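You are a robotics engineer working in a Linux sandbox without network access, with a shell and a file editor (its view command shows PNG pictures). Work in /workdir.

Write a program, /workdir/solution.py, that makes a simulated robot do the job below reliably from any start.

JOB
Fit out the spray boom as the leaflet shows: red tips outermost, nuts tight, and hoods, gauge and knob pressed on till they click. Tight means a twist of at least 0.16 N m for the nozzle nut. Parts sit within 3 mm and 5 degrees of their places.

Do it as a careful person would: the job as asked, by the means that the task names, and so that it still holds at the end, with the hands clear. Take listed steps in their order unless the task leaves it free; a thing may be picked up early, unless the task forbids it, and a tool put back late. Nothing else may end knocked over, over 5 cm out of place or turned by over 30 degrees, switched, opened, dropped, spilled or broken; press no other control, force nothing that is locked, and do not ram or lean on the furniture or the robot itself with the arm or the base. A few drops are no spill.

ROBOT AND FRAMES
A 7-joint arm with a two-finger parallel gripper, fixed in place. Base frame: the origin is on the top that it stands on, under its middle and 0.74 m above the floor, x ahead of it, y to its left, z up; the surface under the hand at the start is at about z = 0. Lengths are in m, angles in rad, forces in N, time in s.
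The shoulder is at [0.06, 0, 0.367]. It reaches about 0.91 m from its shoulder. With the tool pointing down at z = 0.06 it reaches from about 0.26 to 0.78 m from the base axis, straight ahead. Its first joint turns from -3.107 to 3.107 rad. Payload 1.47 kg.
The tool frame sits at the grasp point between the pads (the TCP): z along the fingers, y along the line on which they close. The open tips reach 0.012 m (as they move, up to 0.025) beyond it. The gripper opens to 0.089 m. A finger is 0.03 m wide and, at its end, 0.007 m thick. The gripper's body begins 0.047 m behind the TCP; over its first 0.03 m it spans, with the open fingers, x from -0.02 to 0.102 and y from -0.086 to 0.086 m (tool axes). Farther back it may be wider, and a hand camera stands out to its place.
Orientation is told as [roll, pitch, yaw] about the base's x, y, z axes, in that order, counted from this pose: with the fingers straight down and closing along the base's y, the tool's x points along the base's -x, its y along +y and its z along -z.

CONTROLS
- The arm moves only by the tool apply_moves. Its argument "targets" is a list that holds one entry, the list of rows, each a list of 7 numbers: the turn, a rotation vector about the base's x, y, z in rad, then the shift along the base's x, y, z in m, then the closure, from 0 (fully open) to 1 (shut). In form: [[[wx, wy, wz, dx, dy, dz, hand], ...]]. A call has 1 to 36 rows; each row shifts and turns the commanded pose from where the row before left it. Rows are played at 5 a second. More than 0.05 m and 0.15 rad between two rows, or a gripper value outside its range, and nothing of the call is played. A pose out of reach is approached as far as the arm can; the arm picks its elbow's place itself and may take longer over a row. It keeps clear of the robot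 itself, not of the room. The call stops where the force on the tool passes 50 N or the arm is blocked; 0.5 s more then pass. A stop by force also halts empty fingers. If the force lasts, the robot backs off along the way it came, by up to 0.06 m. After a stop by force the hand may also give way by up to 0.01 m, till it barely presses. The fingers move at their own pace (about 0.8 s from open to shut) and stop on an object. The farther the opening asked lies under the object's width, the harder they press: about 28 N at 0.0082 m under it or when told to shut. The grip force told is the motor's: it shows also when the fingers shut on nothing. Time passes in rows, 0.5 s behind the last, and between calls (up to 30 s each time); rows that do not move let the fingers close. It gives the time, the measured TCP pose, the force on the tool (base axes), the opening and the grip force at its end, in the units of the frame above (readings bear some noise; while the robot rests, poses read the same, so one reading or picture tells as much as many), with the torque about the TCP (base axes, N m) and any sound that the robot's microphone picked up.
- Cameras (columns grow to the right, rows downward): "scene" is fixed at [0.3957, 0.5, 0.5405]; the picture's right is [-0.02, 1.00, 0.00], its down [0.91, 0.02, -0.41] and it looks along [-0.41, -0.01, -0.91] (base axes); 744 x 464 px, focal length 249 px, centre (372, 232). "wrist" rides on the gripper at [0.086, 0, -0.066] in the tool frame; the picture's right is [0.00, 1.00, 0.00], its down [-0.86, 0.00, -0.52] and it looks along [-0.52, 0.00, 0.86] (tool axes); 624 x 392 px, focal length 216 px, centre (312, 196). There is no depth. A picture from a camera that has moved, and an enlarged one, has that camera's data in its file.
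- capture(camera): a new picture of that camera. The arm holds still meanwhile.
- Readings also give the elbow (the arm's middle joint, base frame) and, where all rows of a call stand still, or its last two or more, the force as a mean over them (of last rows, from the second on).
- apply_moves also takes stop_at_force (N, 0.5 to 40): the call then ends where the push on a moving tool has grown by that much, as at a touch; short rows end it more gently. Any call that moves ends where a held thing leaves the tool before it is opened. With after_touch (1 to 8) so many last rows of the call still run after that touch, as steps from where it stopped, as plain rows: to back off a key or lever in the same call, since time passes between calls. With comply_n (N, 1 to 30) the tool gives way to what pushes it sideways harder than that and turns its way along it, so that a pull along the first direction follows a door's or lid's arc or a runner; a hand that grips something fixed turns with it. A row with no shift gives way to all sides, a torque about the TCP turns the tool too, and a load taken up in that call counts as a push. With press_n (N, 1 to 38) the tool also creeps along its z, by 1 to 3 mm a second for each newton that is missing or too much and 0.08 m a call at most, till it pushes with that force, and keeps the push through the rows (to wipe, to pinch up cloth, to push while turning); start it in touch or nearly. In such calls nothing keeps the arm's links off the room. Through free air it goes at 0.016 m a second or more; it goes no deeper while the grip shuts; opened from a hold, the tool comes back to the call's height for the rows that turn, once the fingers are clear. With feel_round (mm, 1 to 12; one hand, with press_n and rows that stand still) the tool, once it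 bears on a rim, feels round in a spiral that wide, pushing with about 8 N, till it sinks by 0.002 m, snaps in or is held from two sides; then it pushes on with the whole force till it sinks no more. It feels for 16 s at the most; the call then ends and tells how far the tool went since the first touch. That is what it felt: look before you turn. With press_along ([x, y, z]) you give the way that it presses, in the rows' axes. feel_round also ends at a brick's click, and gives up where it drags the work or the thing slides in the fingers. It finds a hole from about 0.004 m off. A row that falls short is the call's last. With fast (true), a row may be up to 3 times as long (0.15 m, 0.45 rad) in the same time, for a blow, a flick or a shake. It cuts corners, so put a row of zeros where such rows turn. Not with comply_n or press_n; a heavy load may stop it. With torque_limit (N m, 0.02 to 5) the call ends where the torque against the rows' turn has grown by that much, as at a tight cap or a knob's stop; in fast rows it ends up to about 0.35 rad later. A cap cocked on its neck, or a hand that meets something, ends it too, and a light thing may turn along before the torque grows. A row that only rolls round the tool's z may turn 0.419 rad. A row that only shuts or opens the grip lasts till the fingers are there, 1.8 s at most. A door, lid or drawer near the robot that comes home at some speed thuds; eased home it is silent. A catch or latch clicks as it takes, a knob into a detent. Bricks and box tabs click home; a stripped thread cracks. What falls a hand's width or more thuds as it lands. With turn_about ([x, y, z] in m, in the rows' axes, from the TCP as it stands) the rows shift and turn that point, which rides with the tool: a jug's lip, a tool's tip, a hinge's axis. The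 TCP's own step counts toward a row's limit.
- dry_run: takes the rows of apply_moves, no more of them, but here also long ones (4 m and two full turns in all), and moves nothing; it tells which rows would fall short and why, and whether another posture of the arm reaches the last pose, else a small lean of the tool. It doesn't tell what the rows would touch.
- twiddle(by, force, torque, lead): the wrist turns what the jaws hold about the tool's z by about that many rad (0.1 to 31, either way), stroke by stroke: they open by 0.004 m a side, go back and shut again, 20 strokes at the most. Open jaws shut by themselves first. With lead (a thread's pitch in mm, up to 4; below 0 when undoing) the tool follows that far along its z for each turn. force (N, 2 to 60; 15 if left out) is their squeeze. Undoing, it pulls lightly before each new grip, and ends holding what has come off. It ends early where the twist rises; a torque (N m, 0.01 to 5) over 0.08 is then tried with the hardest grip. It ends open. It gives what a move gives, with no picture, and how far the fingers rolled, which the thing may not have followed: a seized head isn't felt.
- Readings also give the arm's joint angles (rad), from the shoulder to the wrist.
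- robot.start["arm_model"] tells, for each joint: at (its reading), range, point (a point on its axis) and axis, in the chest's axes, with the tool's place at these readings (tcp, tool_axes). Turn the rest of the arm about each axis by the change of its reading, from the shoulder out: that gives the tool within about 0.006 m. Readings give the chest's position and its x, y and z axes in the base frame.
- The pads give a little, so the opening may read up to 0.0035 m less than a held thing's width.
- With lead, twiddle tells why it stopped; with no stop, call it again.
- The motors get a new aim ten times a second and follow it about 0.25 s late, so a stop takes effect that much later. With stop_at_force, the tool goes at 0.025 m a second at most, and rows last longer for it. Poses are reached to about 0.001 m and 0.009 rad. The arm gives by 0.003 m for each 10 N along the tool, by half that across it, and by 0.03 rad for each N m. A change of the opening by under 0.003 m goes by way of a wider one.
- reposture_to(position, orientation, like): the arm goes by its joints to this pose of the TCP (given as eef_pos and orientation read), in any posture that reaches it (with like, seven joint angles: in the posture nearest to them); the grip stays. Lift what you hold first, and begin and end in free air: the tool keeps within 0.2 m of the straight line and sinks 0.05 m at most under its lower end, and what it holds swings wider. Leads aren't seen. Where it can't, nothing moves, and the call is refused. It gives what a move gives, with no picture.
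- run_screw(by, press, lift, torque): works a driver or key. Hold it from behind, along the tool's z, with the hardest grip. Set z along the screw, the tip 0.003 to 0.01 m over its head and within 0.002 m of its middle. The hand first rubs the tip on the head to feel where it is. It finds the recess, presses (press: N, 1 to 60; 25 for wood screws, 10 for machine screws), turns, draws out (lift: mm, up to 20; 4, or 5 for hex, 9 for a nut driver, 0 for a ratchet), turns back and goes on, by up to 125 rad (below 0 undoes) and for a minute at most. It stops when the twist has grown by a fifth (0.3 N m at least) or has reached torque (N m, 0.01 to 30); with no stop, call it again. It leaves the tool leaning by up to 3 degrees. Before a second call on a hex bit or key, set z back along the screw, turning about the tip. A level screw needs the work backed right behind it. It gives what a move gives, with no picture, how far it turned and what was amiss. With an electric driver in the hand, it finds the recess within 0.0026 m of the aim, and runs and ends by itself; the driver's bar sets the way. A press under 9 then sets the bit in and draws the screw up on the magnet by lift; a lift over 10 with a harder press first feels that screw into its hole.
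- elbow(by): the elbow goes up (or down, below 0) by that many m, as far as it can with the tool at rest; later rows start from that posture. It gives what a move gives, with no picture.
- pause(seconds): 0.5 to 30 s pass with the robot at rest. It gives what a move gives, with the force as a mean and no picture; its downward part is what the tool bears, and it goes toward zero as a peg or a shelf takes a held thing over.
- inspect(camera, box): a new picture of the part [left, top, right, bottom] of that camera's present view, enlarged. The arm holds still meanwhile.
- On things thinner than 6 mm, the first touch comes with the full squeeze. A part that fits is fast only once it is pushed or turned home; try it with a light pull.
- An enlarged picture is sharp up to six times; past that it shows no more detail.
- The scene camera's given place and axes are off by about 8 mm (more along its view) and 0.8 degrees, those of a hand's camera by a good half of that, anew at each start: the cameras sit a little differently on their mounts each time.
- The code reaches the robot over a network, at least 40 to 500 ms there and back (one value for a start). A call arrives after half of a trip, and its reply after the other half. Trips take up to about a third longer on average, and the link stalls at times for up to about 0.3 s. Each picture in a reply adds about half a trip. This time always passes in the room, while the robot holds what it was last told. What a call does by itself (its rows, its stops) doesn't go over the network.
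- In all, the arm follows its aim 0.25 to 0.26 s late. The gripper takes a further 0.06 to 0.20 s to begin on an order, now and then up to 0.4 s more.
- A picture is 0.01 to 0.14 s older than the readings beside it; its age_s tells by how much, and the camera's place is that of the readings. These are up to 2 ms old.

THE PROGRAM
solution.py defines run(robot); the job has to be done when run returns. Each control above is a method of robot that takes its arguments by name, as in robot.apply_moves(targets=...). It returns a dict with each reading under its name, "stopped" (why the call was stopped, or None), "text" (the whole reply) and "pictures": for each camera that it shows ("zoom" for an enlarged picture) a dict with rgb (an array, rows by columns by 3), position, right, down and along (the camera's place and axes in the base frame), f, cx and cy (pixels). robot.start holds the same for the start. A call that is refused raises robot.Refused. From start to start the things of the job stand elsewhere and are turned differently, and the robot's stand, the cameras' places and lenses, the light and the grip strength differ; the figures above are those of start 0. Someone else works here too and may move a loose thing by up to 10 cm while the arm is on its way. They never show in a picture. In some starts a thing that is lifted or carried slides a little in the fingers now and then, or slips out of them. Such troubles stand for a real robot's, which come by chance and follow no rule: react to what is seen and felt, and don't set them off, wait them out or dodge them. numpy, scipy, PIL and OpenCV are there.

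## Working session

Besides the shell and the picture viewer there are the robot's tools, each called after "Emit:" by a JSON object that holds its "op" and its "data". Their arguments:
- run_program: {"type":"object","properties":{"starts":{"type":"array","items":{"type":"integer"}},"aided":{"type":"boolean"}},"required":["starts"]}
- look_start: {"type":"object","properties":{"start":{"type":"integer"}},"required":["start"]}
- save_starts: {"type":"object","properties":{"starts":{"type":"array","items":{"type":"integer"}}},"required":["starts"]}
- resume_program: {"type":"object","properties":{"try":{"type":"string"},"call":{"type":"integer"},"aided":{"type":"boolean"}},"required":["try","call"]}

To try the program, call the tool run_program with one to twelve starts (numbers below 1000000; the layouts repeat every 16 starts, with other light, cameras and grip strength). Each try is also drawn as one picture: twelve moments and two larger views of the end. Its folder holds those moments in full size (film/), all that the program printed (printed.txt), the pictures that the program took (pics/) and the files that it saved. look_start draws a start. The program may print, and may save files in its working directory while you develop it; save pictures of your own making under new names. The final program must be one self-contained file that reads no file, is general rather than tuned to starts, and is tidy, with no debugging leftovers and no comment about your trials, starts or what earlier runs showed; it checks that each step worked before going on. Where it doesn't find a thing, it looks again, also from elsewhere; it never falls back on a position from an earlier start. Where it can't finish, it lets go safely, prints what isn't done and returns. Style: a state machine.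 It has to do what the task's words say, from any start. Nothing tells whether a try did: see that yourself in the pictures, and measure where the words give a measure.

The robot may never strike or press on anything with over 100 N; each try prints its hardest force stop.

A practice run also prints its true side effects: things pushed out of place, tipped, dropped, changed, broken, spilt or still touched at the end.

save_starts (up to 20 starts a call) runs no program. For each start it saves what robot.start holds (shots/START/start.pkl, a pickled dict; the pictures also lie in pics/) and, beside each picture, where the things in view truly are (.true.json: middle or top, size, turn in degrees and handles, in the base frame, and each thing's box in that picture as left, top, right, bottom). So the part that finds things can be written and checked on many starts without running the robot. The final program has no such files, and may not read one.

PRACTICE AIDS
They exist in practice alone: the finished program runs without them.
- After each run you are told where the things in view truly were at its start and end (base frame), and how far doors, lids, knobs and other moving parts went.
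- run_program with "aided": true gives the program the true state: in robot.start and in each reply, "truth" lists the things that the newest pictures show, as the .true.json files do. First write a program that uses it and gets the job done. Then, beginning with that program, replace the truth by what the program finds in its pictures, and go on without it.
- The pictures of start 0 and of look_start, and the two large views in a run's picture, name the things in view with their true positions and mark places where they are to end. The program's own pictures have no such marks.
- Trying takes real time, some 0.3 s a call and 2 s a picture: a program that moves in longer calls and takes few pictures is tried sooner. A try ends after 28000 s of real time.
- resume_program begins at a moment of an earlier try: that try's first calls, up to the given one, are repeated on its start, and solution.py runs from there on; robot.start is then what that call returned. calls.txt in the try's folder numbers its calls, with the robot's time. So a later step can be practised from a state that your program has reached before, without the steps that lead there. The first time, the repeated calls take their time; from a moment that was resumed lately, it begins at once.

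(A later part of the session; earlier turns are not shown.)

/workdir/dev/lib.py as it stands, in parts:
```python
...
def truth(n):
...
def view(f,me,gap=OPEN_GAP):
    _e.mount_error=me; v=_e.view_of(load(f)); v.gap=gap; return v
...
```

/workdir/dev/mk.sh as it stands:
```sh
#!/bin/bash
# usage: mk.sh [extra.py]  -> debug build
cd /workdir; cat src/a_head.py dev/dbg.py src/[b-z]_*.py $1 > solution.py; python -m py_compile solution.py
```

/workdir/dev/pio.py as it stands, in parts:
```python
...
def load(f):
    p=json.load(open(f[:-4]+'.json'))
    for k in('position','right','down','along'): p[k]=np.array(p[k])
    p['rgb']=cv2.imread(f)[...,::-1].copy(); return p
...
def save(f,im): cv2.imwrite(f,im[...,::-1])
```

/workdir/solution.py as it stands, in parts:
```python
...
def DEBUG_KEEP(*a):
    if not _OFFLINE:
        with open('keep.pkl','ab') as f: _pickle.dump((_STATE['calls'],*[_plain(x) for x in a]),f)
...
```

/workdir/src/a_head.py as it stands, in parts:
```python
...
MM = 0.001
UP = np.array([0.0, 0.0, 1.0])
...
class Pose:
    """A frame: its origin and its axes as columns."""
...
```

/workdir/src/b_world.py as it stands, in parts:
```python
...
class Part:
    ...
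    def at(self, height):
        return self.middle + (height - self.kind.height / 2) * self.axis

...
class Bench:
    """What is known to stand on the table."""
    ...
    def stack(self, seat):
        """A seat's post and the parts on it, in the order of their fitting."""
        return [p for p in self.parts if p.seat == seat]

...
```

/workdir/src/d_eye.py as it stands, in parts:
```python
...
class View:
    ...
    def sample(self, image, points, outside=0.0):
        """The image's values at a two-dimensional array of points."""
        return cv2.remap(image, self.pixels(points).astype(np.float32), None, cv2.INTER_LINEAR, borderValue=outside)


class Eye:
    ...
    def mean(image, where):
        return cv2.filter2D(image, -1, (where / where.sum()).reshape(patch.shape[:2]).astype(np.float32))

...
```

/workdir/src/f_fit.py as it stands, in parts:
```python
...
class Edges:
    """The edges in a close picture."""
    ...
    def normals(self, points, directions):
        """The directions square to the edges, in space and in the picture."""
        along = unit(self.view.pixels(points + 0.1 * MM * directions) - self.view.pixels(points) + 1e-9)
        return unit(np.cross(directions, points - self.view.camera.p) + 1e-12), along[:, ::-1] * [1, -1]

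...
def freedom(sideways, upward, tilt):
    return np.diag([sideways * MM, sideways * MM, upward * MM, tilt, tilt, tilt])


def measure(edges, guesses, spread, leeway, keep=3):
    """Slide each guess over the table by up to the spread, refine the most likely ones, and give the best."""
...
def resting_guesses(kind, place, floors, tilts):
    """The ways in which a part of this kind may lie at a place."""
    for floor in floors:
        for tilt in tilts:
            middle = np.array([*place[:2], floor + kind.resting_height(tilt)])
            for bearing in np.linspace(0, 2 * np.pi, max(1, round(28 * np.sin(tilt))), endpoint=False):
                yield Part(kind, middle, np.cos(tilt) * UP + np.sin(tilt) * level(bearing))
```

Emit:
{"op": "run_program", "data": {"starts": [0,36,37,43,19,46,41,38]}}

```text
start 0: the program ran to its end; ended at 308 s after 268 calls; force stops 0; side effects: none; picture: runs/013_start0/film.png
truly, at the start (base frame, m): gauze strainer middle [0.434, 0.567, 0.013], turned -162.0 degrees; red spray tip middle [0.09, 0.33, 0.01], turned 85.0 degrees; gauze strainer middle [0.188, 0.746, 0.013], turned 49.0 degrees; blue spray tip middle [0.277, 0.463, 0.01], turned 63.0 degrees; gauze strainer middle [0.276, 0.353, 0.013], turned -41.0 degrees; gauze strainer middle [0.156, 0.345, 0.013], turned -23.0 degrees; red spray tip middle [0.275, 0.221, 0.01], turned 106.0 degrees; nozzle nut middle [0.407, 0.682, 0.011], turned -34.0 degrees; drift hood middle [0.337, 0.58, 0.025], turned 124.0 degrees; nozzle nut middle [0.154, 0.701, 0.011], turned -168.0 degrees; drift hood middle [0.112, 0.426, 0.025], turned 133.0 degrees; nozzle nut middle [0.266, -0.221, 0.011], turned 39.0 degrees; drift hood middle [0.378,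 -0.055, 0.025], turned -90.0 degrees; nozzle nut middle [0.224, -0.165, 0.011], turned -175.0 degrees; drift hood middle [0.289, -0.083, 0.025], turned -106.0 degrees; pressure gauge middle [0.273, 0.132, 0.018], turned -2.0 degrees
truly, at the end (base frame, m): gauze strainer middle [0.434, 0.567, 0.013], turned -162.0 degrees; red spray tip middle [0.09, 0.33, 0.01], turned 85.0 degrees; gauze strainer middle [0.188, 0.746, 0.013], turned 49.0 degrees; blue spray tip middle [0.277, 0.463, 0.01], turned 63.0 degrees; gauze strainer middle [0.276, 0.353, 0.013], turned -41.0 degrees; gauze strainer middle [0.156, 0.345, 0.013], turned -23.0 degrees; red spray tip middle [0.275, 0.221, 0.01], turned 106.0 degrees; nozzle nut middle [0.407, 0.682, 0.011], turned -34.0 degrees; drift hood middle [0.337, 0.58, 0.025], turned 124.0 degrees; nozzle nut middle [0.154, 0.701, 0.011], turned -168.0 degrees; drift hood middle [0.112, 0.426, 0.025], turned 133.0 degrees; drift hood middle [0.378, -0.055, 0.025], turned -90.0 degrees; pressure gauge middle [0.273, 0.132, 0.018], turned -2.0 degrees; tap knob middle [0.451, -0.045, 0.01], turned 104.0 degrees; boom pipe middle [0.393, 0.28, 0.041], turned -90.0 degrees; leaflet middle [0.615, 0.238, 0.133], turned -85.0 degrees
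307.8 12.32577129

start 36: the program ran to its end; ended at 343 s after 273 calls; force stops 0; side effects: none; picture: runs/013_start36/film.png
truly, at the start (base frame, m): gauze strainer middle [0.556, -0.284, 0.013], turned -29.0 degrees; red spray tip middle [0.069, -0.491, 0.01], turned -62.0 degrees; gauze strainer middle [0.629, -0.306, 0.013], turned 144.0 degrees; blue spray tip middle [0.181, -0.21, 0.01], turned 29.0 degrees; gauze strainer middle [0.346, -0.231, 0.013], turned 65.0 degrees; blue spray tip middle [-0.226, -0.336, 0.01], turned -129.0 degrees; gauze strainer middle [0.385, -0.162, 0.018], turned -138.0 degrees; red spray tip middle [0.274, -0.119, 0.007], turned -2.0 degrees; nozzle nut middle [0.77, -0.18, 0.011], turned 40.0 degrees; drift hood middle [0.456, 0.022, 0.025], turned -140.0 degrees; nozzle nut middle [0.625, -0.361, 0.011], turned -87.0 degrees; drift hood middle [0.667, -0.163, 0.025], turned -37.0 degrees; nozzle nut middle [0.095, -0.222, 0.011], turned 52.0 degrees; drift hood middle [-0.005, -0.195, 0.025], turned -81.0 degrees; nozzle nut middle [-0.192, -0.409, 0.011], turned 83.0 degrees; drift hood middle [-0.07, -0.308, 0.025], turned -75.0 degrees
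truly, at the end (base frame, m): gauze strainer middle [0.556, -0.284, 0.013], turned -29.0 degrees; red spray tip middle [0.069, -0.491, 0.01], turned -62.0 degrees; gauze strainer middle [0.629, -0.306, 0.013], turned 144.0 degrees; blue spray tip middle [0.181, -0.21, 0.01], turned 29.0 degrees; gauze strainer middle [0.346, -0.231, 0.013], turned 65.0 degrees; blue spray tip middle [-0.226, -0.336, 0.01], turned -129.0 degrees; red spray tip middle [0.274, -0.119, 0.007], turned -2.0 degrees; nozzle nut middle [0.77, -0.18, 0.011], turned 40.0 degrees; drift hood middle [0.456, 0.022, 0.025], turned -140.0 degrees; nozzle nut middle [0.625, -0.361, 0.011], turned -87.0 degrees; drift hood middle [0.667, -0.163, 0.025], turned -37.0 degrees; nozzle nut middle [0.095, -0.222, 0.011], turned 52.0 degrees; drift hood middle [-0.005, -0.195, 0.025], turned -81.0 degrees; nozzle nut middle [-0.192, -0.409, 0.011], turned 83.0 degrees; drift hood middle [-0.07, -0.308, 0.025], turned -75.0 degrees; pressure gauge middle [0.385, -0.086, 0.018], turned -117.0 degrees
342.3 11.525244678

start 37: the program ran to its end; ended at 432 s after 282 calls; force stops 0; side effects: none; picture: runs/013_start37/film.png
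truly, at the start (base frame, m): gauze strainer middle [0.557, 0.158, 0.013], turned 88.0 degrees; red spray tip middle [0.335, -0.024, 0.007], turned 69.0 degrees; gauze strainer middle [0.668, 0.292, 0.013], turned 101.0 degrees; blue spray tip middle [0.508, 0.186, 0.01], turned -122.0 degrees; gauze strainer middle [0.322, 0.197, 0.013], turned -176.0 degrees; blue spray tip middle [0.207, -0.166, 0.01], turned -53.0 degrees; gauze strainer middle [0.648, 0.123, 0.013], turned 170.0 degrees; red spray tip middle [0.19, -0.251, 0.01], turned -46.0 degrees; nozzle nut middle [0.797, 0.17, 0.011], turned 162.0 degrees; drift hood middle [0.454, 0.303, 0.025], turned -18.0 degrees; nozzle nut middle [0.547, 0.219, 0.011], turned 131.0 degrees; drift hood middle [0.658, 0.208, 0.025], turned -75.0 degrees; nozzle nut middle [0.126, -0.19, 0.011], turned -179.0 degrees; drift hood middle [0.095, -0.416, 0.025], turned 79.0 degrees; nozzle nut middle [0.352, -0.469, 0.011], turned 167.0 degrees; drift hood middle [0.19, -0.384, 0.025], turned -55.0 degrees
truly, at the end (base frame, m): red spray tip middle [0.335, -0.024, 0.007], turned 69.0 degrees; gauze strainer middle [0.668, 0.292, 0.013], turned 101.0 degrees; gauze strainer middle [0.322, 0.197, 0.013], turned -176.0 degrees; blue spray tip middle [0.207, -0.166, 0.01], turned -53.0 degrees; gauze strainer middle [0.648, 0.123, 0.013], turned 170.0 degrees; red spray tip middle [0.19, -0.251, 0.01], turned -46.0 degrees; nozzle nut middle [0.797, 0.17, 0.011], turned 162.0 degrees; drift hood middle [0.658, 0.208, 0.025], turned -75.0 degrees; nozzle nut middle [0.126, -0.19, 0.011], turned -179.0 degrees; drift hood middle [0.095, -0.416, 0.025], turned 79.0 degrees; nozzle nut middle [0.352, -0.469, 0.011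], turned 167.0 degrees; drift hood middle [0.19, -0.384, 0.025], turned -55.0 degrees; pressure gauge middle [0.317, 0.11, 0.018], turned -2.0 degrees; tap knob middle [0.27, -0.111, 0.01], turned 67.0 degrees; boom pipe middle [0.44, -0.115, 0.041], turned -135.0 degrees; leaflet middle [0.561, -0.285, 0.133], turned -136.0 degrees
431.1 12.371518994

start 43: the program ran to its end; ended at 300 s after 264 calls; force stops 0; side effects: none; picture: runs/013_start43/film.png
truly, at the start (base frame, m): gauze strainer middle [0.169, 0.617, 0.013], turned -173.0 degrees; red spray tip middle [0.274, 0.24, 0.007], turned -98.0 degrees; gauze strainer middle [0.268, 0.092, 0.013], turned -84.0 degrees; blue spray tip middle [0.154, 0.31, 0.01], turned -52.0 degrees; gauze strainer middle [0.127, 0.449, 0.013], turned 137.0 degrees; blue spray tip middle [0.465, -0.062, 0.01], turned 148.0 degrees; gauze strainer middle [0.268, 0.561, 0.013], turned 173.0 degrees; red spray tip middle [0.173, -0.195, 0.01], turned -6.0 degrees; nozzle nut middle [0.109, 0.586, 0.011], turned -59.0 degrees; drift hood middle [0.415, 0.603, 0.025], turned 45.0 degrees; nozzle nut middle [0.349, 0.526, 0.011], turned -115.0 degrees; drift hood middle [0.255, 0.316, 0.025], turned -162.0 degrees; nozzle nut middle [0.253, 0.172, 0.011], turned -39.0 degrees; drift hood middle [0.506, -0.198, 0.025], turned 166.0 degrees; nozzle nut middle [0.56, -0.104, 0.011], turned -18.0 degrees; drift hood middle [0.22, -0.122, 0.025], turned 24.0 degrees
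truly, at the end (base frame, m): gauze strainer middle [0.169, 0.617, 0.013], turned -173.0 degrees; gauze strainer middle [0.268, 0.092, 0.013], turned -84.0 degrees; blue spray tip middle [0.154, 0.31, 0.01], turned -52.0 degrees; gauze strainer middle [0.127, 0.449, 0.013], turned 137.0 degrees; blue spray tip middle [0.465, -0.062, 0.01], turned 148.0 degrees; gauze strainer middle [0.268, 0.561, 0.013], turned 173.0 degrees; nozzle nut middle [0.109, 0.586, 0.011], turned -59.0 degrees; drift hood middle [0.415, 0.603, 0.025], turned 45.0 degrees; nozzle nut middle [0.349, 0.526, 0.011], turned -115.0 degrees; drift hood middle [0.255, 0.316, 0.025], turned -162.0 degrees; nozzle nut middle [0.253, 0.172, 0.011], turned -39.0 degrees; drift hood middle [0.506, -0.198, 0.025], turned 166.0 degrees; nozzle nut middle [0.56, -0.104, 0.011], turned -18.0 degrees; drift hood middle [0.22, -0.122, 0.025], turned 24.0 degrees; pressure gauge middle [0.089, 0.354, 0.018], turned -59.0 degrees; tap knob middle [0.336, -0.124, 0.01], turned 117.0 degrees
299.7 11.740098359

start 19: the program ran to its end; ended at 432 s after 289 calls; force stops 0; side effects: none; picture: runs/013_start19/film.png
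truly, at the start (base frame, m): gauze strainer middle [0.602, 0.247, 0.013], turned 165.0 degrees; red spray tip middle [0.402, 0.071, 0.01], turned -4.0 degrees; gauze strainer middle [0.424, 0.33, 0.013], turned -140.0 degrees; blue spray tip middle [0.345, 0.23, 0.01], turned 35.0 degrees; gauze strainer middle [0.71, 0.204, 0.013], turned -79.0 degrees; blue spray tip middle [0.212, -0.094, 0.01], turned -145.0 degrees; gauze strainer middle [0.393, 0.248, 0.013], turned 20.0 degrees; nozzle nut middle [0.413, 0.383, 0.011], turned -48.0 degrees; drift hood middle [0.695, 0.326, 0.025], turned 44.0 degrees; nozzle nut middle [0.495, 0.175, 0.011], turned 48.0 degrees; drift hood middle [0.776, 0.235, 0.025], turned -122.0 degrees; nozzle nut middle [0.34, -0.341, 0.011], turned -69.0 degrees; drift hood middle [0.187, -0.206, 0.025], turned 128.0 degrees; drift hood middle [0.167, -0.325, 0.025], turned -61.0 degrees; pressure gauge middle [0.431, 0.127, 0.018], turned 81.0 degrees; tap knob middle [0.452, -0.066, 0.01], turned -117.0 degrees
truly, at the end (base frame, m): gauze strainer middle [0.602, 0.247, 0.013], turned 165.0 degrees; red spray tip middle [0.402, 0.071, 0.01], turned -4.0 degrees; gauze strainer middle [0.424, 0.33, 0.013], turned -140.0 degrees; blue spray tip middle [0.345, 0.23, 0.01], turned 35.0 degrees; gauze strainer middle [0.71, 0.204, 0.013], turned -79.0 degrees; blue spray tip middle [0.212, -0.094, 0.01], turned -145.0 degrees; gauze strainer middle [0.393, 0.248, 0.013], turned 20.0 degrees; nozzle nut middle [0.413, 0.383, 0.011], turned -48.0 degrees; drift hood middle [0.695, 0.326, 0.025], turned 44.0 degrees; nozzle nut middle [0.495, 0.175, 0.011], turned 48.0 degrees; drift hood middle [0.776, 0.235, 0.025], turned -122.0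 degrees; drift hood middle [0.187, -0.206, 0.025], turned 128.0 degrees; drift hood middle [0.167, -0.325, 0.025], turned -61.0 degrees; pressure gauge middle [0.431, 0.127, 0.018], turned 81.0 degrees; tap knob middle [0.452, -0.066, 0.01], turned -117.0 degrees; boom pipe middle [0.476, -0.009, 0.041], turned -135.0 degrees
431.1 15.340339254

start 46: the program ran to its end; ended at 302 s after 270 calls; force stops 0; side effects: none; picture: runs/013_start46/film.png
truly, at the start (base frame, m): gauze strainer middle [0.738, 0.21, 0.013], turned 57.0 degrees; red spray tip middle [0.364, 0.162, 0.01], turned 154.0 degrees; gauze strainer middle [0.195, -0.03, 0.013], turned 178.0 degrees; blue spray tip middle [0.229, 0.026, 0.01], turned -33.0 degrees; gauze strainer middle [0.578, 0.071, 0.013], turned -42.0 degrees; blue spray tip middle [0.36, -0.035, 0.01], turned 68.0 degrees; gauze strainer middle [0.348, 0.292, 0.013], turned 127.0 degrees; red spray tip middle [0.014, -0.215, 0.01], turned -118.0 degrees; nozzle nut middle [0.418, 0.188, 0.011], turned -117.0 degrees; drift hood middle [0.656, 0.126, 0.025], turned -3.0 degrees; nozzle nut middle [0.392, 0.248, 0.011], turned -102.0 degrees; drift hood middle [0.616, 0.256, 0.025], turned 31.0 degrees; nozzle nut middle [0.074, -0.277, 0.011], turned 158.0 degrees; drift hood middle [0.163, -0.319, 0.025], turned 124.0 degrees; nozzle nut middle [0.303, -0.457, 0.011], turned 69.0 degrees; drift hood middle [0.066, -0.417, 0.025], turned 45.0 degrees
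truly, at the end (base frame, m): gauze strainer middle [0.738, 0.21, 0.013], turned 57.0 degrees; gauze strainer middle [0.195, -0.03, 0.013], turned 178.0 degrees; blue spray tip middle [0.36, -0.035, 0.01], turned 68.0 degrees; red spray tip middle [0.014, -0.215, 0.01], turned -118.0 degrees; drift hood middle [0.656, 0.126, 0.025], turned -3.0 degrees; drift hood middle [0.616, 0.256, 0.025], turned 31.0 degrees; nozzle nut middle [0.074, -0.277, 0.011], turned 158.0 degrees; drift hood middle [0.163, -0.319, 0.025], turned 124.0 degrees; nozzle nut middle [0.303, -0.457, 0.011], turned 69.0 degrees; drift hood middle [0.066, -0.417, 0.025], turned 45.0 degrees; pressure gauge middle [0.412, 0.028, 0.018], turned -156.0 degrees; tap knob middle [0.337, 0.078, 0.011], turned -102.0 degrees; boom pipe middle [0.405, -0.151, 0.041], turned -135.0 degrees; leaflet middle [0.552, -0.354, 0.133], turned -133.0 degrees
301.3 11.600087793

start 41: the program ran to its end; ended at 327 s after 281 calls; force stops 0; side effects: none; picture: runs/013_start41/film.png
truly, at the start (base frame, m): gauze strainer middle [0.42, 0.471, 0.013], turned 169.0 degrees; red spray tip middle [0.46, 0.199, 0.01], turned -53.0 degrees; gauze strainer middle [0.422, 0.359, 0.013], turned -154.0 degrees; blue spray tip middle [0.475, 0.396, 0.01], turned -6.0 degrees; gauze strainer middle [0.539, 0.414, 0.013], turned -80.0 degrees; blue spray tip middle [0.195, -0.248, 0.01], turned -178.0 degrees; gauze strainer middle [0.366, 0.292, 0.013], turned -104.0 degrees; red spray tip middle [0.15, -0.067, 0.01], turned -12.0 degrees; nozzle nut middle [0.548, 0.297, 0.011], turned 47.0 degrees; drift hood middle [0.774, 0.312, 0.025], turned 13.0 degrees; nozzle nut middle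 [0.379, 0.149, 0.011], turned 13.0 degrees; drift hood middle [0.737, 0.208, 0.025], turned -150.0 degrees; nozzle nut middle [0.095, -0.307, 0.011], turned 31.0 degrees; drift hood middle [0.4, -0.299, 0.025], turned -103.0 degrees; nozzle nut middle [0.274, -0.289, 0.011], turned 98.0 degrees; drift hood middle [0.059, -0.236, 0.025], turned -51.0 degrees
truly, at the end (base frame, m): gauze strainer middle [0.42, 0.471, 0.013], turned 169.0 degrees; red spray tip middle [0.46, 0.199, 0.01], turned -53.0 degrees; gauze strainer middle [0.422, 0.359, 0.013], turned -154.0 degrees; blue spray tip middle [0.475, 0.396, 0.01], turned -6.0 degrees; gauze strainer middle [0.539, 0.414, 0.013], turned -80.0 degrees; blue spray tip middle [0.195, -0.248, 0.01], turned -178.0 degrees; gauze strainer middle [0.366, 0.292, 0.013], turned -104.0 degrees; red spray tip middle [0.15, -0.067, 0.01], turned -12.0 degrees; nozzle nut middle [0.548, 0.297, 0.011], turned 47.0 degrees; drift hood middle [0.774, 0.312, 0.025], turned 13.0 degrees; nozzle nut middle [0.379, 0.149, 0.011], turned 13.0 degrees; drift hood middle [0.737, 0.208, 0.025], turned -150.0 degrees; nozzle nut middle [0.095, -0.307, 0.011], turned 31.0 degrees; drift hood middle [0.4, -0.299, 0.025], turned -103.0 degrees; nozzle nut middle [0.274, -0.289, 0.011], turned 98.0 degrees; drift hood middle [0.059, -0.236, 0.025], turned -51.0 degrees
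326.9 13.747641452

start 38: the program ran to its end; ended at 317 s after 280 calls; force stops 0; side effects: none; picture: runs/013_start38/film.png
truly, at the start (base frame, m): gauze strainer middle [0.594, 0.248, 0.013], turned -33.0 degrees; red spray tip middle [0.375, -0.024, 0.01], turned -54.0 degrees; gauze strainer middle [0.294, 0.194, 0.013], turned 58.0 degrees; blue spray tip middle [0.405, 0.005, 0.01], turned -168.0 degrees; gauze strainer middle [0.457, 0.073, 0.013], turned 1.0 degrees; gauze strainer middle [0.481, 0.238, 0.013], turned 97.0 degrees; red spray tip middle [0.205, 0.044, 0.01], turned 107.0 degrees; nozzle nut middle [0.786, 0.015, 0.011], turned 27.0 degrees; drift hood middle [0.514, 0.157, 0.025], turned 90.0 degrees; nozzle nut middle [0.799, 0.137, 0.011], turned 156.0 degrees; drift hood middle [0.638, 0.121, 0.025], turned 158.0 degrees; nozzle nut middle [0.122, -0.29, 0.011], turned 143.0 degrees; drift hood middle [0.199, -0.364, 0.025], turned 139.0 degrees; nozzle nut middle [0.012, -0.344, 0.011], turned -32.0 degrees; drift hood middle [0.365, -0.482, 0.025], turned 18.0 degrees; pressure gauge middle [0.346, 0.155, 0.018], turned 81.0 degrees
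truly, at the end (base frame, m): gauze strainer middle [0.594, 0.248, 0.013], turned -33.0 degrees; red spray tip middle [0.375, -0.024, 0.01], turned -54.0 degrees; gauze strainer middle [0.294, 0.194, 0.013], turned 58.0 degrees; gauze strainer middle [0.457, 0.073, 0.013], turned 1.0 degrees; gauze strainer middle [0.481, 0.238, 0.013], turned 97.0 degrees; red spray tip middle [0.205, 0.044, 0.01], turned 107.0 degrees; nozzle nut middle [0.786, 0.015, 0.011], turned 27.0 degrees; drift hood middle [0.514, 0.157, 0.025], turned 90.0 degrees; nozzle nut middle [0.799, 0.137, 0.011], turned 156.0 degrees; drift hood middle [0.638, 0.121, 0.025], turned 158.0 degrees; nozzle nut middle [0.122, -0.29, 0.011], turned 143.0 degrees; drift hood middle [0.199, -0.364, 0.025], turned 139.0 degrees; nozzle nut middle [0.012, -0.344, 0.011], turned -32.0 degrees; drift hood middle [0.365, -0.482, 0.025], turned 18.0 degrees; pressure gauge middle [0.346, 0.155, 0.018], turned 81.0 degrees; tap knob middle [0.205, -0.17, 0.01], turned -31.0 degrees
316.4 13.103079508
```

```bash
cd /workdir
for s in 0 36 37 43 19 46 41 38; do f=runs/013_start$s/log.txt; echo == $s $(grep -c search $f) $(grep search $f | tail -1); grep calibrate $f | tail -1 | cut -c1-120; grep study $f | grep -v ' 3$'; grep point_camera $f | cut -c1-330 | head -3; done; ls runs/013_start0/pics/*.png | head -30 | xargs -n1 basename | tr '\n' ' '; awk '{d=$2-p; p=$2; if(d>6) print $0,d}' runs/013_start19/calls.txt | head
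```

```text
== 0 13 [37 52] search [0.24 0.12 0.02] 1037 [4, 2, 2, 4, 4, 1, 1]
[37 52] calibrate [  0.96  -2.63   0.44   4.79   3.13   5.95 330.55 279.18   0.05] [(9, 0.06), (5, 0.06), (8, 0.07), (8,
[187 219] point_camera no clear way for the arm [ 1.569  1.094 -0.07   1.04  -0.333  0.81  -0.272] [ 2.5027  1.322  -0.9618  1.983   0.1911 -0.1806  0.0274]
[238 275] point_camera no way to that pose (it found no way there; nothing moved) [ 0.88  -0.035  0.225  2.581 -0.778  0.599 -0.204] [-0.5276 -0.5052  1.4523  2.9961 -0.5041 -0.5187 -1.7442]
== 36 13 [49 73] search [0.02 0.4 0.02] 719 [4, 2, 2, 4, 4, 1, 1]
[49 73] calibrate [   -0.77     2.53    -9.74    -1.77    -1.05     2.87   280.34  -279.28 -1570.53] [(8, 0.05), (4, 0.0
[20 32] point_camera no way to that pose (it found no way there; nothing moved) [-0.733 -0.199 -0.056  2.536 -0.044  0.49  -0.244] [-1.2741 -0.8193  0.0281  2.9574 -0.1471  0.706  -0.103 ]
[21 32] point_camera no way to that pose (it found no way there; nothing moved) [-0.733 -0.199 -0.056  2.536 -0.044  0.49  -0.244] [-1.3796 -0.7489  0.0009  2.8968 -0.0049  0.7199 -0.6736]
== 37 12 [46 80] search [-0.28 0.36 0.02] 981 [4, 2, 2, 4, 4, 1, 1]
[46 80] calibrate [   0.92    3.06   -6.97    2.22    0.25    2.31  396.79  -70.3  -785.78] [(5, 0.04), (5, 0.07), (6, 0
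[11 18] point_camera no way to that pose (it found no way there; nothing moved) [ 0.257  0.005  0.014  2.433 -0.017  0.941  0.646] [ 0.2034 -0.3653  0.0522  3.0858  1.9138  0.2088 -2.0383]
[12 18] point_camera no way to that pose (it found no way there; nothing moved) [ 0.257  0.005  0.014  2.433 -0.017  0.941  0.646] [ 0.0491 -0.3155 -0.0401  3.0544  1.5417  0.3494 -2.2461]
[26 44] point_camera no way to that pose (it found no way there; nothing moved) [-1.386 -0.447  0.002  2.649 -0.26   1.042  2.079] [-1.3144 -0.9338  0.028   2.9265 -0.2074  1.2605  2.0926]
== 43 13 [37 52] search [0.1 0.38 0.02] 913 [4, 2, 2, 4, 4, 1, 1]
[37 52] calibrate [ -0.98   2.98   5.94   2.3    0.67  -5.51 329.4  229.43  -0.21] [(7, 0.05), (5, 0.15), (8, 0.05), (7,
== 19 15 [57 90] search [0.04 0.42 0.02] 701 [4, 2, 2, 4, 4, 1, 1]
[57 90] calibrate [  -1.21    1.7    -2.21   -5.65    7.89   -5.38  430.77   34.06 -785.8 ] [(8, 0.1), (5, 0.14), (8, 0.
[1 2] point_camera no clear way for the arm [ 1.091  0.768 -1.731  1.932  0.768  1.419  2.295] [ 0.1601 -0.65   -0.0005  2.718   0.0032  0.8313 -0.0169]
[1 2] point_camera no clear way for the arm [ 1.091  0.768 -1.731  1.932  0.768  1.419  2.295] [ 0.1637 -0.6791 -0.0031  2.9352  0.0125  0.3432 -0.0245]
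[60 95] point_camera no clear way for the arm [ 0.789  0.237 -0.014  2.95   0.234 -0.585  0.021] [-0.9392 -1.5856  1.9067  3.045  -0.5804 -1.3471  0.7404]
== 46 10 [44 55] search [0.08 0.4 0.02] 957 [4, 2, 2, 4, 4, 1, 1]
[44 55] calibrate [   0.02   -3.09   -3.44    1.8     2.1    -2.37  361.09 -106.21 -785.59] [(3, 0.2), (4, 0.08), (6, 0.
[11 15] point_camera no way to that pose (it found no way there; nothing moved) [ 0.188 -0.19   0.03   2.793 -0.351  0.553  0.857] [-0.3189 -0.3443 -0.0745  3.0618  1.0641  0.556  -2.4977]
[29 40] point_camera no way to that pose (it found no way there; nothing moved) [-1.494 -0.468  0.002  2.672 -0.272  1.018  1.976] [-1.4057 -0.9948  0.0298  2.9541 -0.2118  1.2767  1.996 ]
[30 40] point_camera no way to that pose (it found no way there; nothing moved) [-1.494 -0.468  0.002  2.672 -0.272  1.018  1.976] [-1.4951 -0.7853  0.0231  2.8515 -0.1924  1.2255  2.2634]
== 41 16 [48 61] search [-0.06 -0.44 0.02] 647 [4, 2, 2, 4, 4, 1, 1]
[48 61] calibrate [  -1.42    2.46   -3.35    0.93   -3.52   -2.36  396.51   71.43 -785.95] [(4, 0.12), (9, 0.03), (6, 0
[40 49] point_camera no clear way for the arm [-0.717 -0.091 -0.042  2.419  0.593  0.838  0.271] [-0.1916  0.8495  0.0372  0.9797  0.2502  1.4528 -0.6989]
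[204 244] point_camera no clear way for the arm [0.11  0.841 0.12  1.482 0.316 0.576 0.384] [-0.8607  1.3174  0.8487  2.1788 -0.51   -0.4497 -0.0669]
== 38 15 [62 82] search [-0.04 0.46 0.02] 647 [4, 2, 2, 4, 4, 1, 1]
[62 82] calibrate [   4.64   -0.69   -3.09   -2.55   -6.59   -7.12  359.5  -106.42 -785.23] [(9, 0.08), (5, 0.06), (8, 0
[31 42] point_camera no way to that pose (it found no way there; nothing moved) [ 0.539 -0.276  0.031  2.519  0.297  1.189  0.093] [-1.4099 -0.9918  0.0297  2.9534 -0.2112  1.2718  1.9934]
[32 42] point_camera no way to that pose (it found no way there; nothing moved) [ 0.539 -0.276  0.031  2.519  0.297  1.189  0.093] [-1.4983 -0.7811  0.0231  2.8498 -0.1923  1.2204  2.262 ]
[33 42] point_camera no way to that pose (it found no way there; nothing moved) [ 0.539 -0.276  0.031  2.519  0.297  1.189  0.093] [-1.5968 -0.6801  0.0098  2.8383 -0.1011  1.3159 -2.7089]
000_scene.png 000_wrist.png 005_wrist.png 009_wrist.png 012_wrist.png 016_wrist.png 020_wrist.png 024_wrist.png 027_wrist.png 031_wrist.png 034_wrist.png 038_wrist.png 042_wrist.png 046_wrist.png 049_zoom.png 053_zoom.png 056_zoom.png 061_zoom.png 064_zoom.png 068_zoom.png 071_zoom.png 075_zoom.png 078_zoom.png 083_zoom.png 086_zoom.png 090_zoom.png 095_zoom.png 098_zoom.png 102_zoom.png 106_zoom.png 209 323.3 s reposture_to 6.1
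```

```bash
cd /workdir && cat >> dev/lib.py <<'EOF'
def unplain(x):
    if isinstance(x,list): return [unplain(y) for y in x]
    if isinstance(x,dict):
        if 'kind' in x: return Part(globals()[x['kind']],x['middle'],x['axis'],x['seat'])
        if 'R' in x: return Pose(x['p'],x['R'])
        if 'boom' in x:
            b=Bench(); b.boom,b.leaflet,b.parts=unplain(x['boom']),unplain(x['leaflet']),unplain(x['parts']); return b
    return x
def keep(d):
    out=[]
    with open(d+'/keep.pkl','rb') as f:
        while True:
            try: out.append(unplain(list(pickle.load(f))))
            except EOFError: return out
def pics(d): return [None]+sorted([f for f in glob.glob(d+'/pics/*.png') if '/000_' not in f],key=lambda f:int(os.path.basename(f).split('_')[0]))
def kname(k): return [n for n,v in globals().items() if v is k][0]
EOF
cat > dev/t9.py <<'EOF'
from lib import *
acc={}; tiles=[]; sc={}
for d in sorted(glob.glob('runs/013_*'))[:int(sys.argv[1])]:
    K=keep(d); _,_,B,me,tc=K[0]; F=pics(d); P=truth(int(d.split('start')[1]))
    for (_,_,p,es),bp in zip(K[1:],B.parts):
        E=[Edges(view(F[e['call']],me),B,[bp]) for e in es]; k=p.kind; n=kname(k).replace('RED_','').replace('BLUE_','')
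        g=[p] if p.seat else list(resting_guesses(k,p.middle,[0],[0]))
        q,s=measure(E,g,.003 if p.seat else .014,freedom(3,.001,1e-5)); sc.setdefault(n,[]).append(round(float(s),2))
        if s<.45: continue
        hs=np.arange(-1.5,k.height*1e3+3,.2 if k.height<.03 else .3)*MM; rs=np.arange(.6,k.radius*1e3+2,.2 if k.height<.03 else .3)*MM
        for e in E:
            an=np.linspace(0,2*np.pi,20,endpoint=False)+np.random.rand(); rad=np.stack([np.cos(an),np.sin(an),0*an],1)
            pts=q.at(0)+hs[:,None,None,None]*UP+rs[None,:,None,None]*rad
            nx,ny=e.normals(q.middle+rad*.005,np.cross(UP,rad))[1].T[:,None,:,None]
            x,y=(e.view.sample(sl,pts.reshape(-1,20,3)) for sl in e.slopes)
            st=np.maximum(np.linalg.norm(x*nx+y*ny,axis=2)-1.5*np.linalg.norm(x*ny-y*nx,axis=2),0)
            a=acc.setdefault(n,[0,0,hs,rs,k]); a[0]=a[0]+(st/(st+.05)).mean(1).reshape(len(hs),len(rs)); a[1]+=1
from scipy.ndimage import maximum_filter
for n,(a,c,hs,rs,k) in acc.items():
    a=a/c; print(n,c,np.percentile(sc[n],[0,20,50,100]))
    big=cv2.resize(a,None,fx=4,fy=4,interpolation=cv2.INTER_CUBIC); st=(hs[1]-hs[0])/4
    pk=np.argwhere((big==maximum_filter(big,17))&(big>.14))
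    print('   ',[(round((hs[0]+(i-1.5)*st)*1e3,2).item(),round((rs[0]+(j-1.5)*st)*1e3,2).item(),round(float(big[i,j]),2)) for i,j in pk])
    im=cv2.applyColorMap((np.clip(big/.45,0,1)*255).astype('u1'),cv2.COLORMAP_INFERNO)[...,::-1].copy()
    cv2.polylines(im,[((k.rings[:,::-1]-[rs[0],hs[0]])/st+1.5).astype('i4')],False,(0,255,255))
    im=np.pad(im[::-1],((740-len(im),0),(0,6),(0,0))).copy(); cv2.putText(im,n,(0,20),0,.6,(255,255,255)); tiles.append(im)
save('v/a.png',cv2.resize(np.hstack(tiles),None,fx=.72,fy=.72,interpolation=cv2.INTER_AREA))
EOF
time python dev/t9.py 8
```

```text
GAUGE 24 [0.63  0.658 0.685 0.72 ]
    [(-1.61, 1.76, 0.29), (0.94, 22.61, 0.21), (1.31, 1.31, 0.26), (2.66, 22.61, 0.21), (3.49, 1.61, 0.26), (5.21, 22.09, 0.22), (8.36, 1.54, 0.23), (9.71, 21.49, 0.26), (12.19, 1.54, 0.22), (12.49, 21.26, 0.27), (13.39, 22.61, 0.23), (14.66, 22.61, 0.23), (15.94, 22.61, 0.24), (18.71, 20.51, 0.44), (19.69, 1.46, 0.31), (20.89, 22.61, 0.37), (21.79, 20.21, 0.27), (21.94, 22.31, 0.35), (22.99, 1.39, 0.27), (24.41, 19.91, 0.26), (24.86, 22.09, 0.29), (25.76, 21.94, 0.29), (26.81, 1.31, 0.28), (27.19, 21.79, 0.3), (27.56, 1.31, 0.29), (27.94, 19.61, 0.26), (29.96, 1.39, 0.29), (32.66, 1.31, 0.31), (33.04, 19.16, 0.43), (35.66, 21.04, 0.69), (36.04, 1.31, 0.73), (36.11, 18.71, 0.62), (39.11, 1.24, 0.3), (39.11, 22.61, 0.2)]
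STRAINER 93 [0.41 0.61 0.63 0.69]
    [(-1.58, 4.22, 0.4), (-1.38, 2.17, 0.15), (-1.08, 0.77, 0.18), (-0.63, 7.27, 0.19), (0.22, 7.42, 0.2), (0.47, 4.12, 0.42), (0.92, 0.77, 0.17), (1.02, 9.32, 0.37), (1.27, 7.62, 0.19), (1.72, 5.87, 0.25), (2.47, 0.52, 0.18), (2.97, 0.77, 0.18), (2.97, 9.27, 0.36), (4.07, 4.07, 0.38), (4.12, 0.52, 0.2), (5.22, 4.07, 0.37), (5.37, 9.12, 0.37), (6.47, 9.07, 0.36), (7.22, 3.97, 0.38), (7.27, 0.52, 0.22), (7.92, 3.92, 0.38), (8.42, 0.52, 0.24), (9.07, 3.92, 0.38), (9.07, 5.87, 0.15), (9.12, 0.52, 0.23), (9.42, 8.92, 0.33), (10.57, 0.52, 0.23), (10.87, 3.92, 0.39), (10.87, 5.72, 0.16), (11.47, 0.52, 0.24), (11.52, 8.87, 0.32), (12.47, 8.82, 0.33), (13.07, 0.52, 0.25), (13.42, 3.92, 0.43), (13.62, 5.67, 0.14), (13.87, 0.52, 0.25), (15.32, 8.67, 0.38), (16.02, 0.52, 0.22), (16.02, 8.67, 0.38), (16.37, 3.77, 0.39), (16.92, 6.27, 0.17), (17.77, 5.27, 0.19), (18.02, 10.27, 0.14), (18.82, 0.52, 0.27), (19.12, 10.27, 0.15), (20.02, 10.27, 0.16), (20.52, 3.72, 0.46), (20.72, 8.47, 0.55), (20.92, 7.07, 0.18), (22.22, 0.52, 0.29), (23.92, 0.52, 0.26), (23.97, 3.67, 0.82), (24.17, 8.32, 0.66), (25.62, 9.77, 0.16), (26.27, 0.52, 0.34), (26.37, 6.77, 0.19), (26.97, 10.27, 0.15), (27.57, 5.87, 0.18), (27.62, 8.12, 0.37), (27.87, 3.52, 0.4)]
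KNOB 24 [0.65  0.71  0.715 0.75 ]
    [(-1.58, 4.32, 0.27), (-1.58, 19.82, 0.21), (-0.03, 4.37, 0.27), (1.02, 19.67, 0.23), (1.32, 18.22, 0.18), (2.37, 19.47, 0.24), (3.62, 18.12, 0.2), (4.42, 19.27, 0.25), (5.82, 18.02, 0.2), (6.17, 19.12, 0.26), (6.82, 4.12, 0.27), (7.67, 17.77, 0.19), (7.72, 19.02, 0.26), (7.92, 4.12, 0.28), (8.67, 4.12, 0.28), (9.97, 18.87, 0.28), (12.97, 18.57, 0.29), (14.82, 3.92, 0.27), (15.37, 19.57, 0.23), (16.92, 1.27, 0.15), (18.97, 18.02, 0.36), (20.62, 3.87, 0.71), (20.72, 17.82, 0.3), (22.52, 20.27, 0.2)]
TIP 87 [0.29  0.672 0.705 0.74 ]
    [(-1.58, 4.77, 0.29), (-0.58, 6.52, 0.34), (-0.38, 4.82, 0.28), (-0.18, 1.97, 0.37), (0.37, 8.32, 0.39), (2.32, 6.47, 0.35), (2.52, 4.52, 0.29), (3.37, 1.92, 0.33), (3.37, 4.62, 0.29), (3.52, 6.47, 0.36), (4.27, 9.87, 0.22), (5.57, 6.32, 0.38), (5.62, 4.67, 0.29), (5.62, 8.27, 0.53), (5.92, 1.92, 0.3), (6.62, 6.27, 0.39), (7.02, 8.07, 0.51), (7.22, 1.92, 0.3), (8.22, 7.87, 0.49), (8.37, 6.22, 0.38), (8.42, 4.42, 0.28), (8.62, 9.87, 0.23), (10.92, 6.17, 0.37), (11.07, 7.92, 0.36), (11.22, 4.42, 0.25), (11.42, 1.87, 0.33), (11.72, 9.87, 0.21), (12.27, 6.17, 0.37), (13.17, 1.87, 0.31), (13.52, 4.32, 0.25), (13.77, 9.87, 0.19), (14.22, 6.07, 0.41), (14.47, 7.87, 0.34), (15.37, 9.87, 0.18), (15.62, 1.72, 0.37), (16.32, 1.87, 0.37), (16.32, 4.27, 0.28), (16.82, 6.02, 0.46), (17.02, 7.72, 0.29), (19.82, 4.17, 0.63), (19.87, 1.82, 0.82), (21.22, 7.57, 0.27), (22.22, 7.32, 0.27), (22.52, 1.82, 0.37), (22.77, 5.87, 0.33), (22.97, 4.12, 0.26)]
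HOOD 96 [0.55 0.59 0.61 0.67]
    [(-1.61, 11.59, 0.2), (-1.61, 22.31, 0.17), (-1.01, 18.56, 0.25), (0.79, 15.79, 0.45), (1.16, 24.11, 0.16), (2.66, 25.31, 0.15), (3.56, 22.39, 0.14), (3.71, 19.01, 0.16), (4.16, 9.11, 0.25), (4.61, 25.69, 0.15), (6.94, 25.76, 0.15), (7.91, 26.44, 0.15), (8.89, 15.19, 0.34), (9.41, 10.61, 0.2), (11.66, 29.81, 0.22), (11.96, 8.89, 0.25), (13.54, 29.81, 0.22), (17.06, 14.66, 0.29), (17.21, 29.51, 0.23), (17.89, 14.59, 0.29), (19.69, 29.21, 0.23), (20.74, 29.14, 0.23), (22.01, 29.14, 0.23), (22.46, 8.74, 0.24), (24.41, 28.61, 0.24), (25.54, 14.29, 0.27), (28.91, 8.51, 0.17), (36.34, 8.51, 0.23), (38.44, 13.09, 0.25), (39.34, 13.09, 0.25), (39.71, 26.89, 0.37), (41.59, 26.66, 0.36), (44.06, 12.71, 0.18), (49.69, 25.61, 0.83), (49.69, 27.86, 0.65), (51.71, 8.36, 0.14), (52.61, 8.21, 0.14)]
NUT 96 [0.71 0.74 0.76 0.8 ]
    [(-1.58, 2.92, 0.2), (-1.58, 6.82, 0.32), (-1.58, 8.42, 0.18), (-1.28, 13.62, 0.32), (-0.63, 15.17, 0.42), (0.22, 11.87, 0.21), (0.57, 10.12, 0.19), (0.87, 15.07, 0.42), (1.82, 6.67, 0.36), (3.22, 2.87, 0.24), (3.22, 6.67, 0.34), (4.02, 2.87, 0.24), (5.97, 14.72, 0.37), (6.02, 6.52, 0.4), (6.97, 14.67, 0.37), (7.52, 2.82, 0.28), (7.52, 6.47, 0.39), (9.42, 14.47, 0.38), (9.47, 5.17, 0.15), (10.32, 0.52, 0.14), (10.87, 6.47, 0.4), (11.22, 2.82, 0.3), (11.27, 14.37, 0.39), (12.07, 6.42, 0.38), (12.62, 16.07, 0.19), (13.17, 9.62, 0.2), (13.97, 2.67, 0.32), (13.97, 6.32, 0.38), (14.82, 14.22, 0.39), (14.97, 9.67, 0.25), (15.17, 2.82, 0.31), (15.37, 0.52, 0.18), (16.12, 12.82, 0.25), (16.37, 1.12, 0.17), (17.02, 9.57, 0.25), (17.62, 2.67, 0.28), (18.37, 6.07, 0.62), (20.17, 6.22, 0.76), (20.17, 13.77, 0.6), (20.22, 2.67, 0.28), (22.42, 2.82, 0.31), (23.22, 9.47, 0.25), (23.32, 15.82, 0.21), (23.57, 2.52, 0.32), (23.97, 8.47, 0.23),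 (24.37, 12.12, 0.19)]
SPIGOT 96 [0.52  0.552 0.6   0.67 ]
    [(-1.58, 1.77, 0.17), (-1.58, 12.67, 0.26), (-1.58, 13.97, 0.25), (-1.08, 7.77, 0.32), (-0.28, 0.52, 0.15), (-0.08, 16.12, 0.43), (0.17, 6.32, 0.34), (0.77, 10.67, 0.37), (1.37, 16.07, 0.44), (1.72, 7.67, 0.36), (1.82, 1.92, 0.18), (2.07, 12.32, 0.28), (2.47, 2.97, 0.14), (2.87, 4.32, 0.16), (3.17, 16.97, 0.34), (3.42, 13.27, 0.27), (3.82, 10.07, 0.34), (4.52, 1.72, 0.17), (4.57, 10.07, 0.34), (4.92, 6.07, 0.39), (5.62, 7.62, 0.42), (6.57, 4.02, 0.15), (6.82, 1.67, 0.15), (7.12, 15.67, 0.52), (8.22, 6.12, 0.34), (8.22, 10.12, 0.45), (8.27, 1.97, 0.15), (8.47, 15.52, 0.5), (9.47, 7.37, 0.34), (9.52, 5.92, 0.3), (10.17, 11.72, 0.34), (10.37, 1.87, 0.17), (10.62, 6.02, 0.29), (10.92, 4.02, 0.14), (11.62, 3.22, 0.14), (11.67, 5.92, 0.3), (11.72, 7.32, 0.32), (11.77, 9.87, 0.45), (11.77, 15.32, 0.36), (12.52, 5.92, 0.29), (12.57, 2.07, 0.15), (13.37, 1.77, 0.16), (13.72, 7.27, 0.34), (13.82, 9.87, 0.37), (14.17, 15.12, 0.37), (14.62, 5.92, 0.3), (15.02, 1.52, 0.22), (15.17, 17.27, 0.23), (15.32, 11.67, 0.24), (15.72, 7.22, 0.36), (15.72, 9.72, 0.33), (15.82, 0.52, 0.16), (16.22, 14.92, 0.35), (16.57, 0.52, 0.15), (16.62, 5.92, 0.31), (17.47, 11.72, 0.23), (17.67, 7.12, 0.33), (17.97, 9.87, 0.35), (18.12, 1.52, 0.19), (18.17, 14.87, 0.34), (18.32, 3.72, 0.15), (18.42, 17.27, 0.22), (18.97, 16.32, 0.22), (19.22, 1.87, 0.2), (19.67, 7.12, 0.34), (20.02, 9.92, 0.39), (20.07, 14.72, 0.31), (20.07, 17.27, 0.22), (20.47, 16.12, 0.21), (20.57, 5.72, 0.31), (20.82, 0.52, 0.14), (21.52, 14.67, 0.29), (21.82, 9.77, 0.44), (21.97, 1.62, 0.15), (22.12, 17.27, 0.2), (22.97, 9.27, 0.44), (23.67, 14.52, 0.25), (23.87, 17.27, 0.21), (24.02, 9.92, 0.46), (24.87, 5.87, 0.58), (25.52, 14.32, 0.25), (25.92, 9.02, 0.63), (25.97, 6.82,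 0.78), (26.02, 17.27, 0.21), (27.32, 14.32, 0.24), (27.82, 17.27, 0.21), (27.87, 5.72, 0.36), (28.32, 3.52, 0.16), (28.67, 14.07, 0.23), (28.97, 2.02, 0.15)]
SOCKET 24 [0.58  0.61  0.655 0.77 ]
    [(-1.58, 5.22, 0.35), (-1.58, 6.42, 0.3), (-1.23, 1.62, 0.29), (-1.03, 8.07, 0.25), (-0.38, 10.07, 0.39), (0.27, 5.12, 0.36), (0.87, 11.27, 0.26), (1.32, 9.17, 0.34), (1.37, 6.32, 0.31), (2.02, 9.22, 0.34), (2.72, 5.07, 0.35), (2.97, 1.52, 0.31), (3.42, 5.02, 0.36), (3.92, 9.87, 0.4), (4.57, 11.47, 0.23), (5.12, 11.47, 0.22), (5.22, 1.62, 0.32), (5.32, 5.02, 0.34), (5.52, 9.82, 0.39), (5.92, 4.92, 0.35), (6.02, 3.22, 0.18), (6.37, 1.47, 0.32), (6.77, 6.17, 0.28), (7.02, 11.47, 0.25), (7.82, 4.92, 0.39), (8.12, 9.67, 0.38), (8.82, 1.42, 0.37), (9.32, 8.92, 0.33), (9.47, 4.92, 0.36), (9.82, 11.47, 0.24), (10.02, 1.62, 0.39), (10.42, 9.57, 0.38), (11.32, 11.47, 0.25), (11.92, 9.57, 0.4), (12.42, 1.52, 0.34), (14.37, 1.52, 0.27), (14.82, 4.87, 0.69), (15.17, 9.37, 0.59), (17.07, 1.67, 0.32), (18.17, 9.27, 0.35), (18.37, 1.52, 0.31), (18.37, 4.72, 0.4), (18.37, 11.02, 0.22)]
SPINDLE 21 [0.44  0.524 0.57  0.65 ]
    [(-1.58, 3.92, 0.17), (-1.18, 9.62, 0.29), (-0.03, 10.72, 0.24), (0.22, 8.57, 0.27), (0.52, 10.62, 0.24), (1.07, 11.57, 0.25), (1.22, 4.32, 0.17), (2.27, 8.12, 0.22), (2.32, 9.67, 0.31), (2.92, 11.47, 0.24), (3.62, 4.27, 0.18), (3.87, 2.82, 0.17), (4.12, 11.37, 0.23), (5.92, 4.12, 0.21), (7.02, 7.92, 0.16), (7.67, 11.87, 0.18), (8.42, 10.02, 0.22), (8.97, 11.87, 0.17), (9.27, 10.02, 0.21), (9.57, 1.22, 0.16), (9.92, 4.12, 0.25), (10.07, 10.02, 0.21), (10.77, 4.07, 0.26), (12.02, 7.87, 0.24), (13.42, 5.87, 0.16), (13.62, 8.92, 0.42), (13.82, 4.02, 0.41), (15.17, 4.02, 0.33), (15.32, 7.72, 0.33), (16.37, 4.02, 0.33), (16.47, 11.87, 0.16), (16.87, 5.77, 0.2), (17.12, 11.87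, 0.16), (17.27, 10.82, 0.17), (17.87, 8.82, 0.24), (17.97, 11.87, 0.17), (19.17, 8.67, 0.24), (19.37, 5.67, 0.16), (19.62, 7.57, 0.24), (20.02, 10.27, 0.14), (20.12, 11.87, 0.15), (21.57, 11.87, 0.16), (22.17, 8.57, 0.21), (22.37, 3.82, 0.45), (22.42, 7.47, 0.18), (22.82, 11.87, 0.15), (22.97, 7.42, 0.18), (23.87, 11.87, 0.15), (24.47, 8.47, 0.19), (24.52, 11.87, 0.15), (25.27, 3.77, 0.23), (25.42, 0.52, 0.16), (25.52, 11.87, 0.15), (25.92, 7.27, 0.19), (25.92, 8.42, 0.2), (26.37, 2.87, 0.14)]
real	0m48.549s
user	0m48.002s
sys	0m1.120s
```

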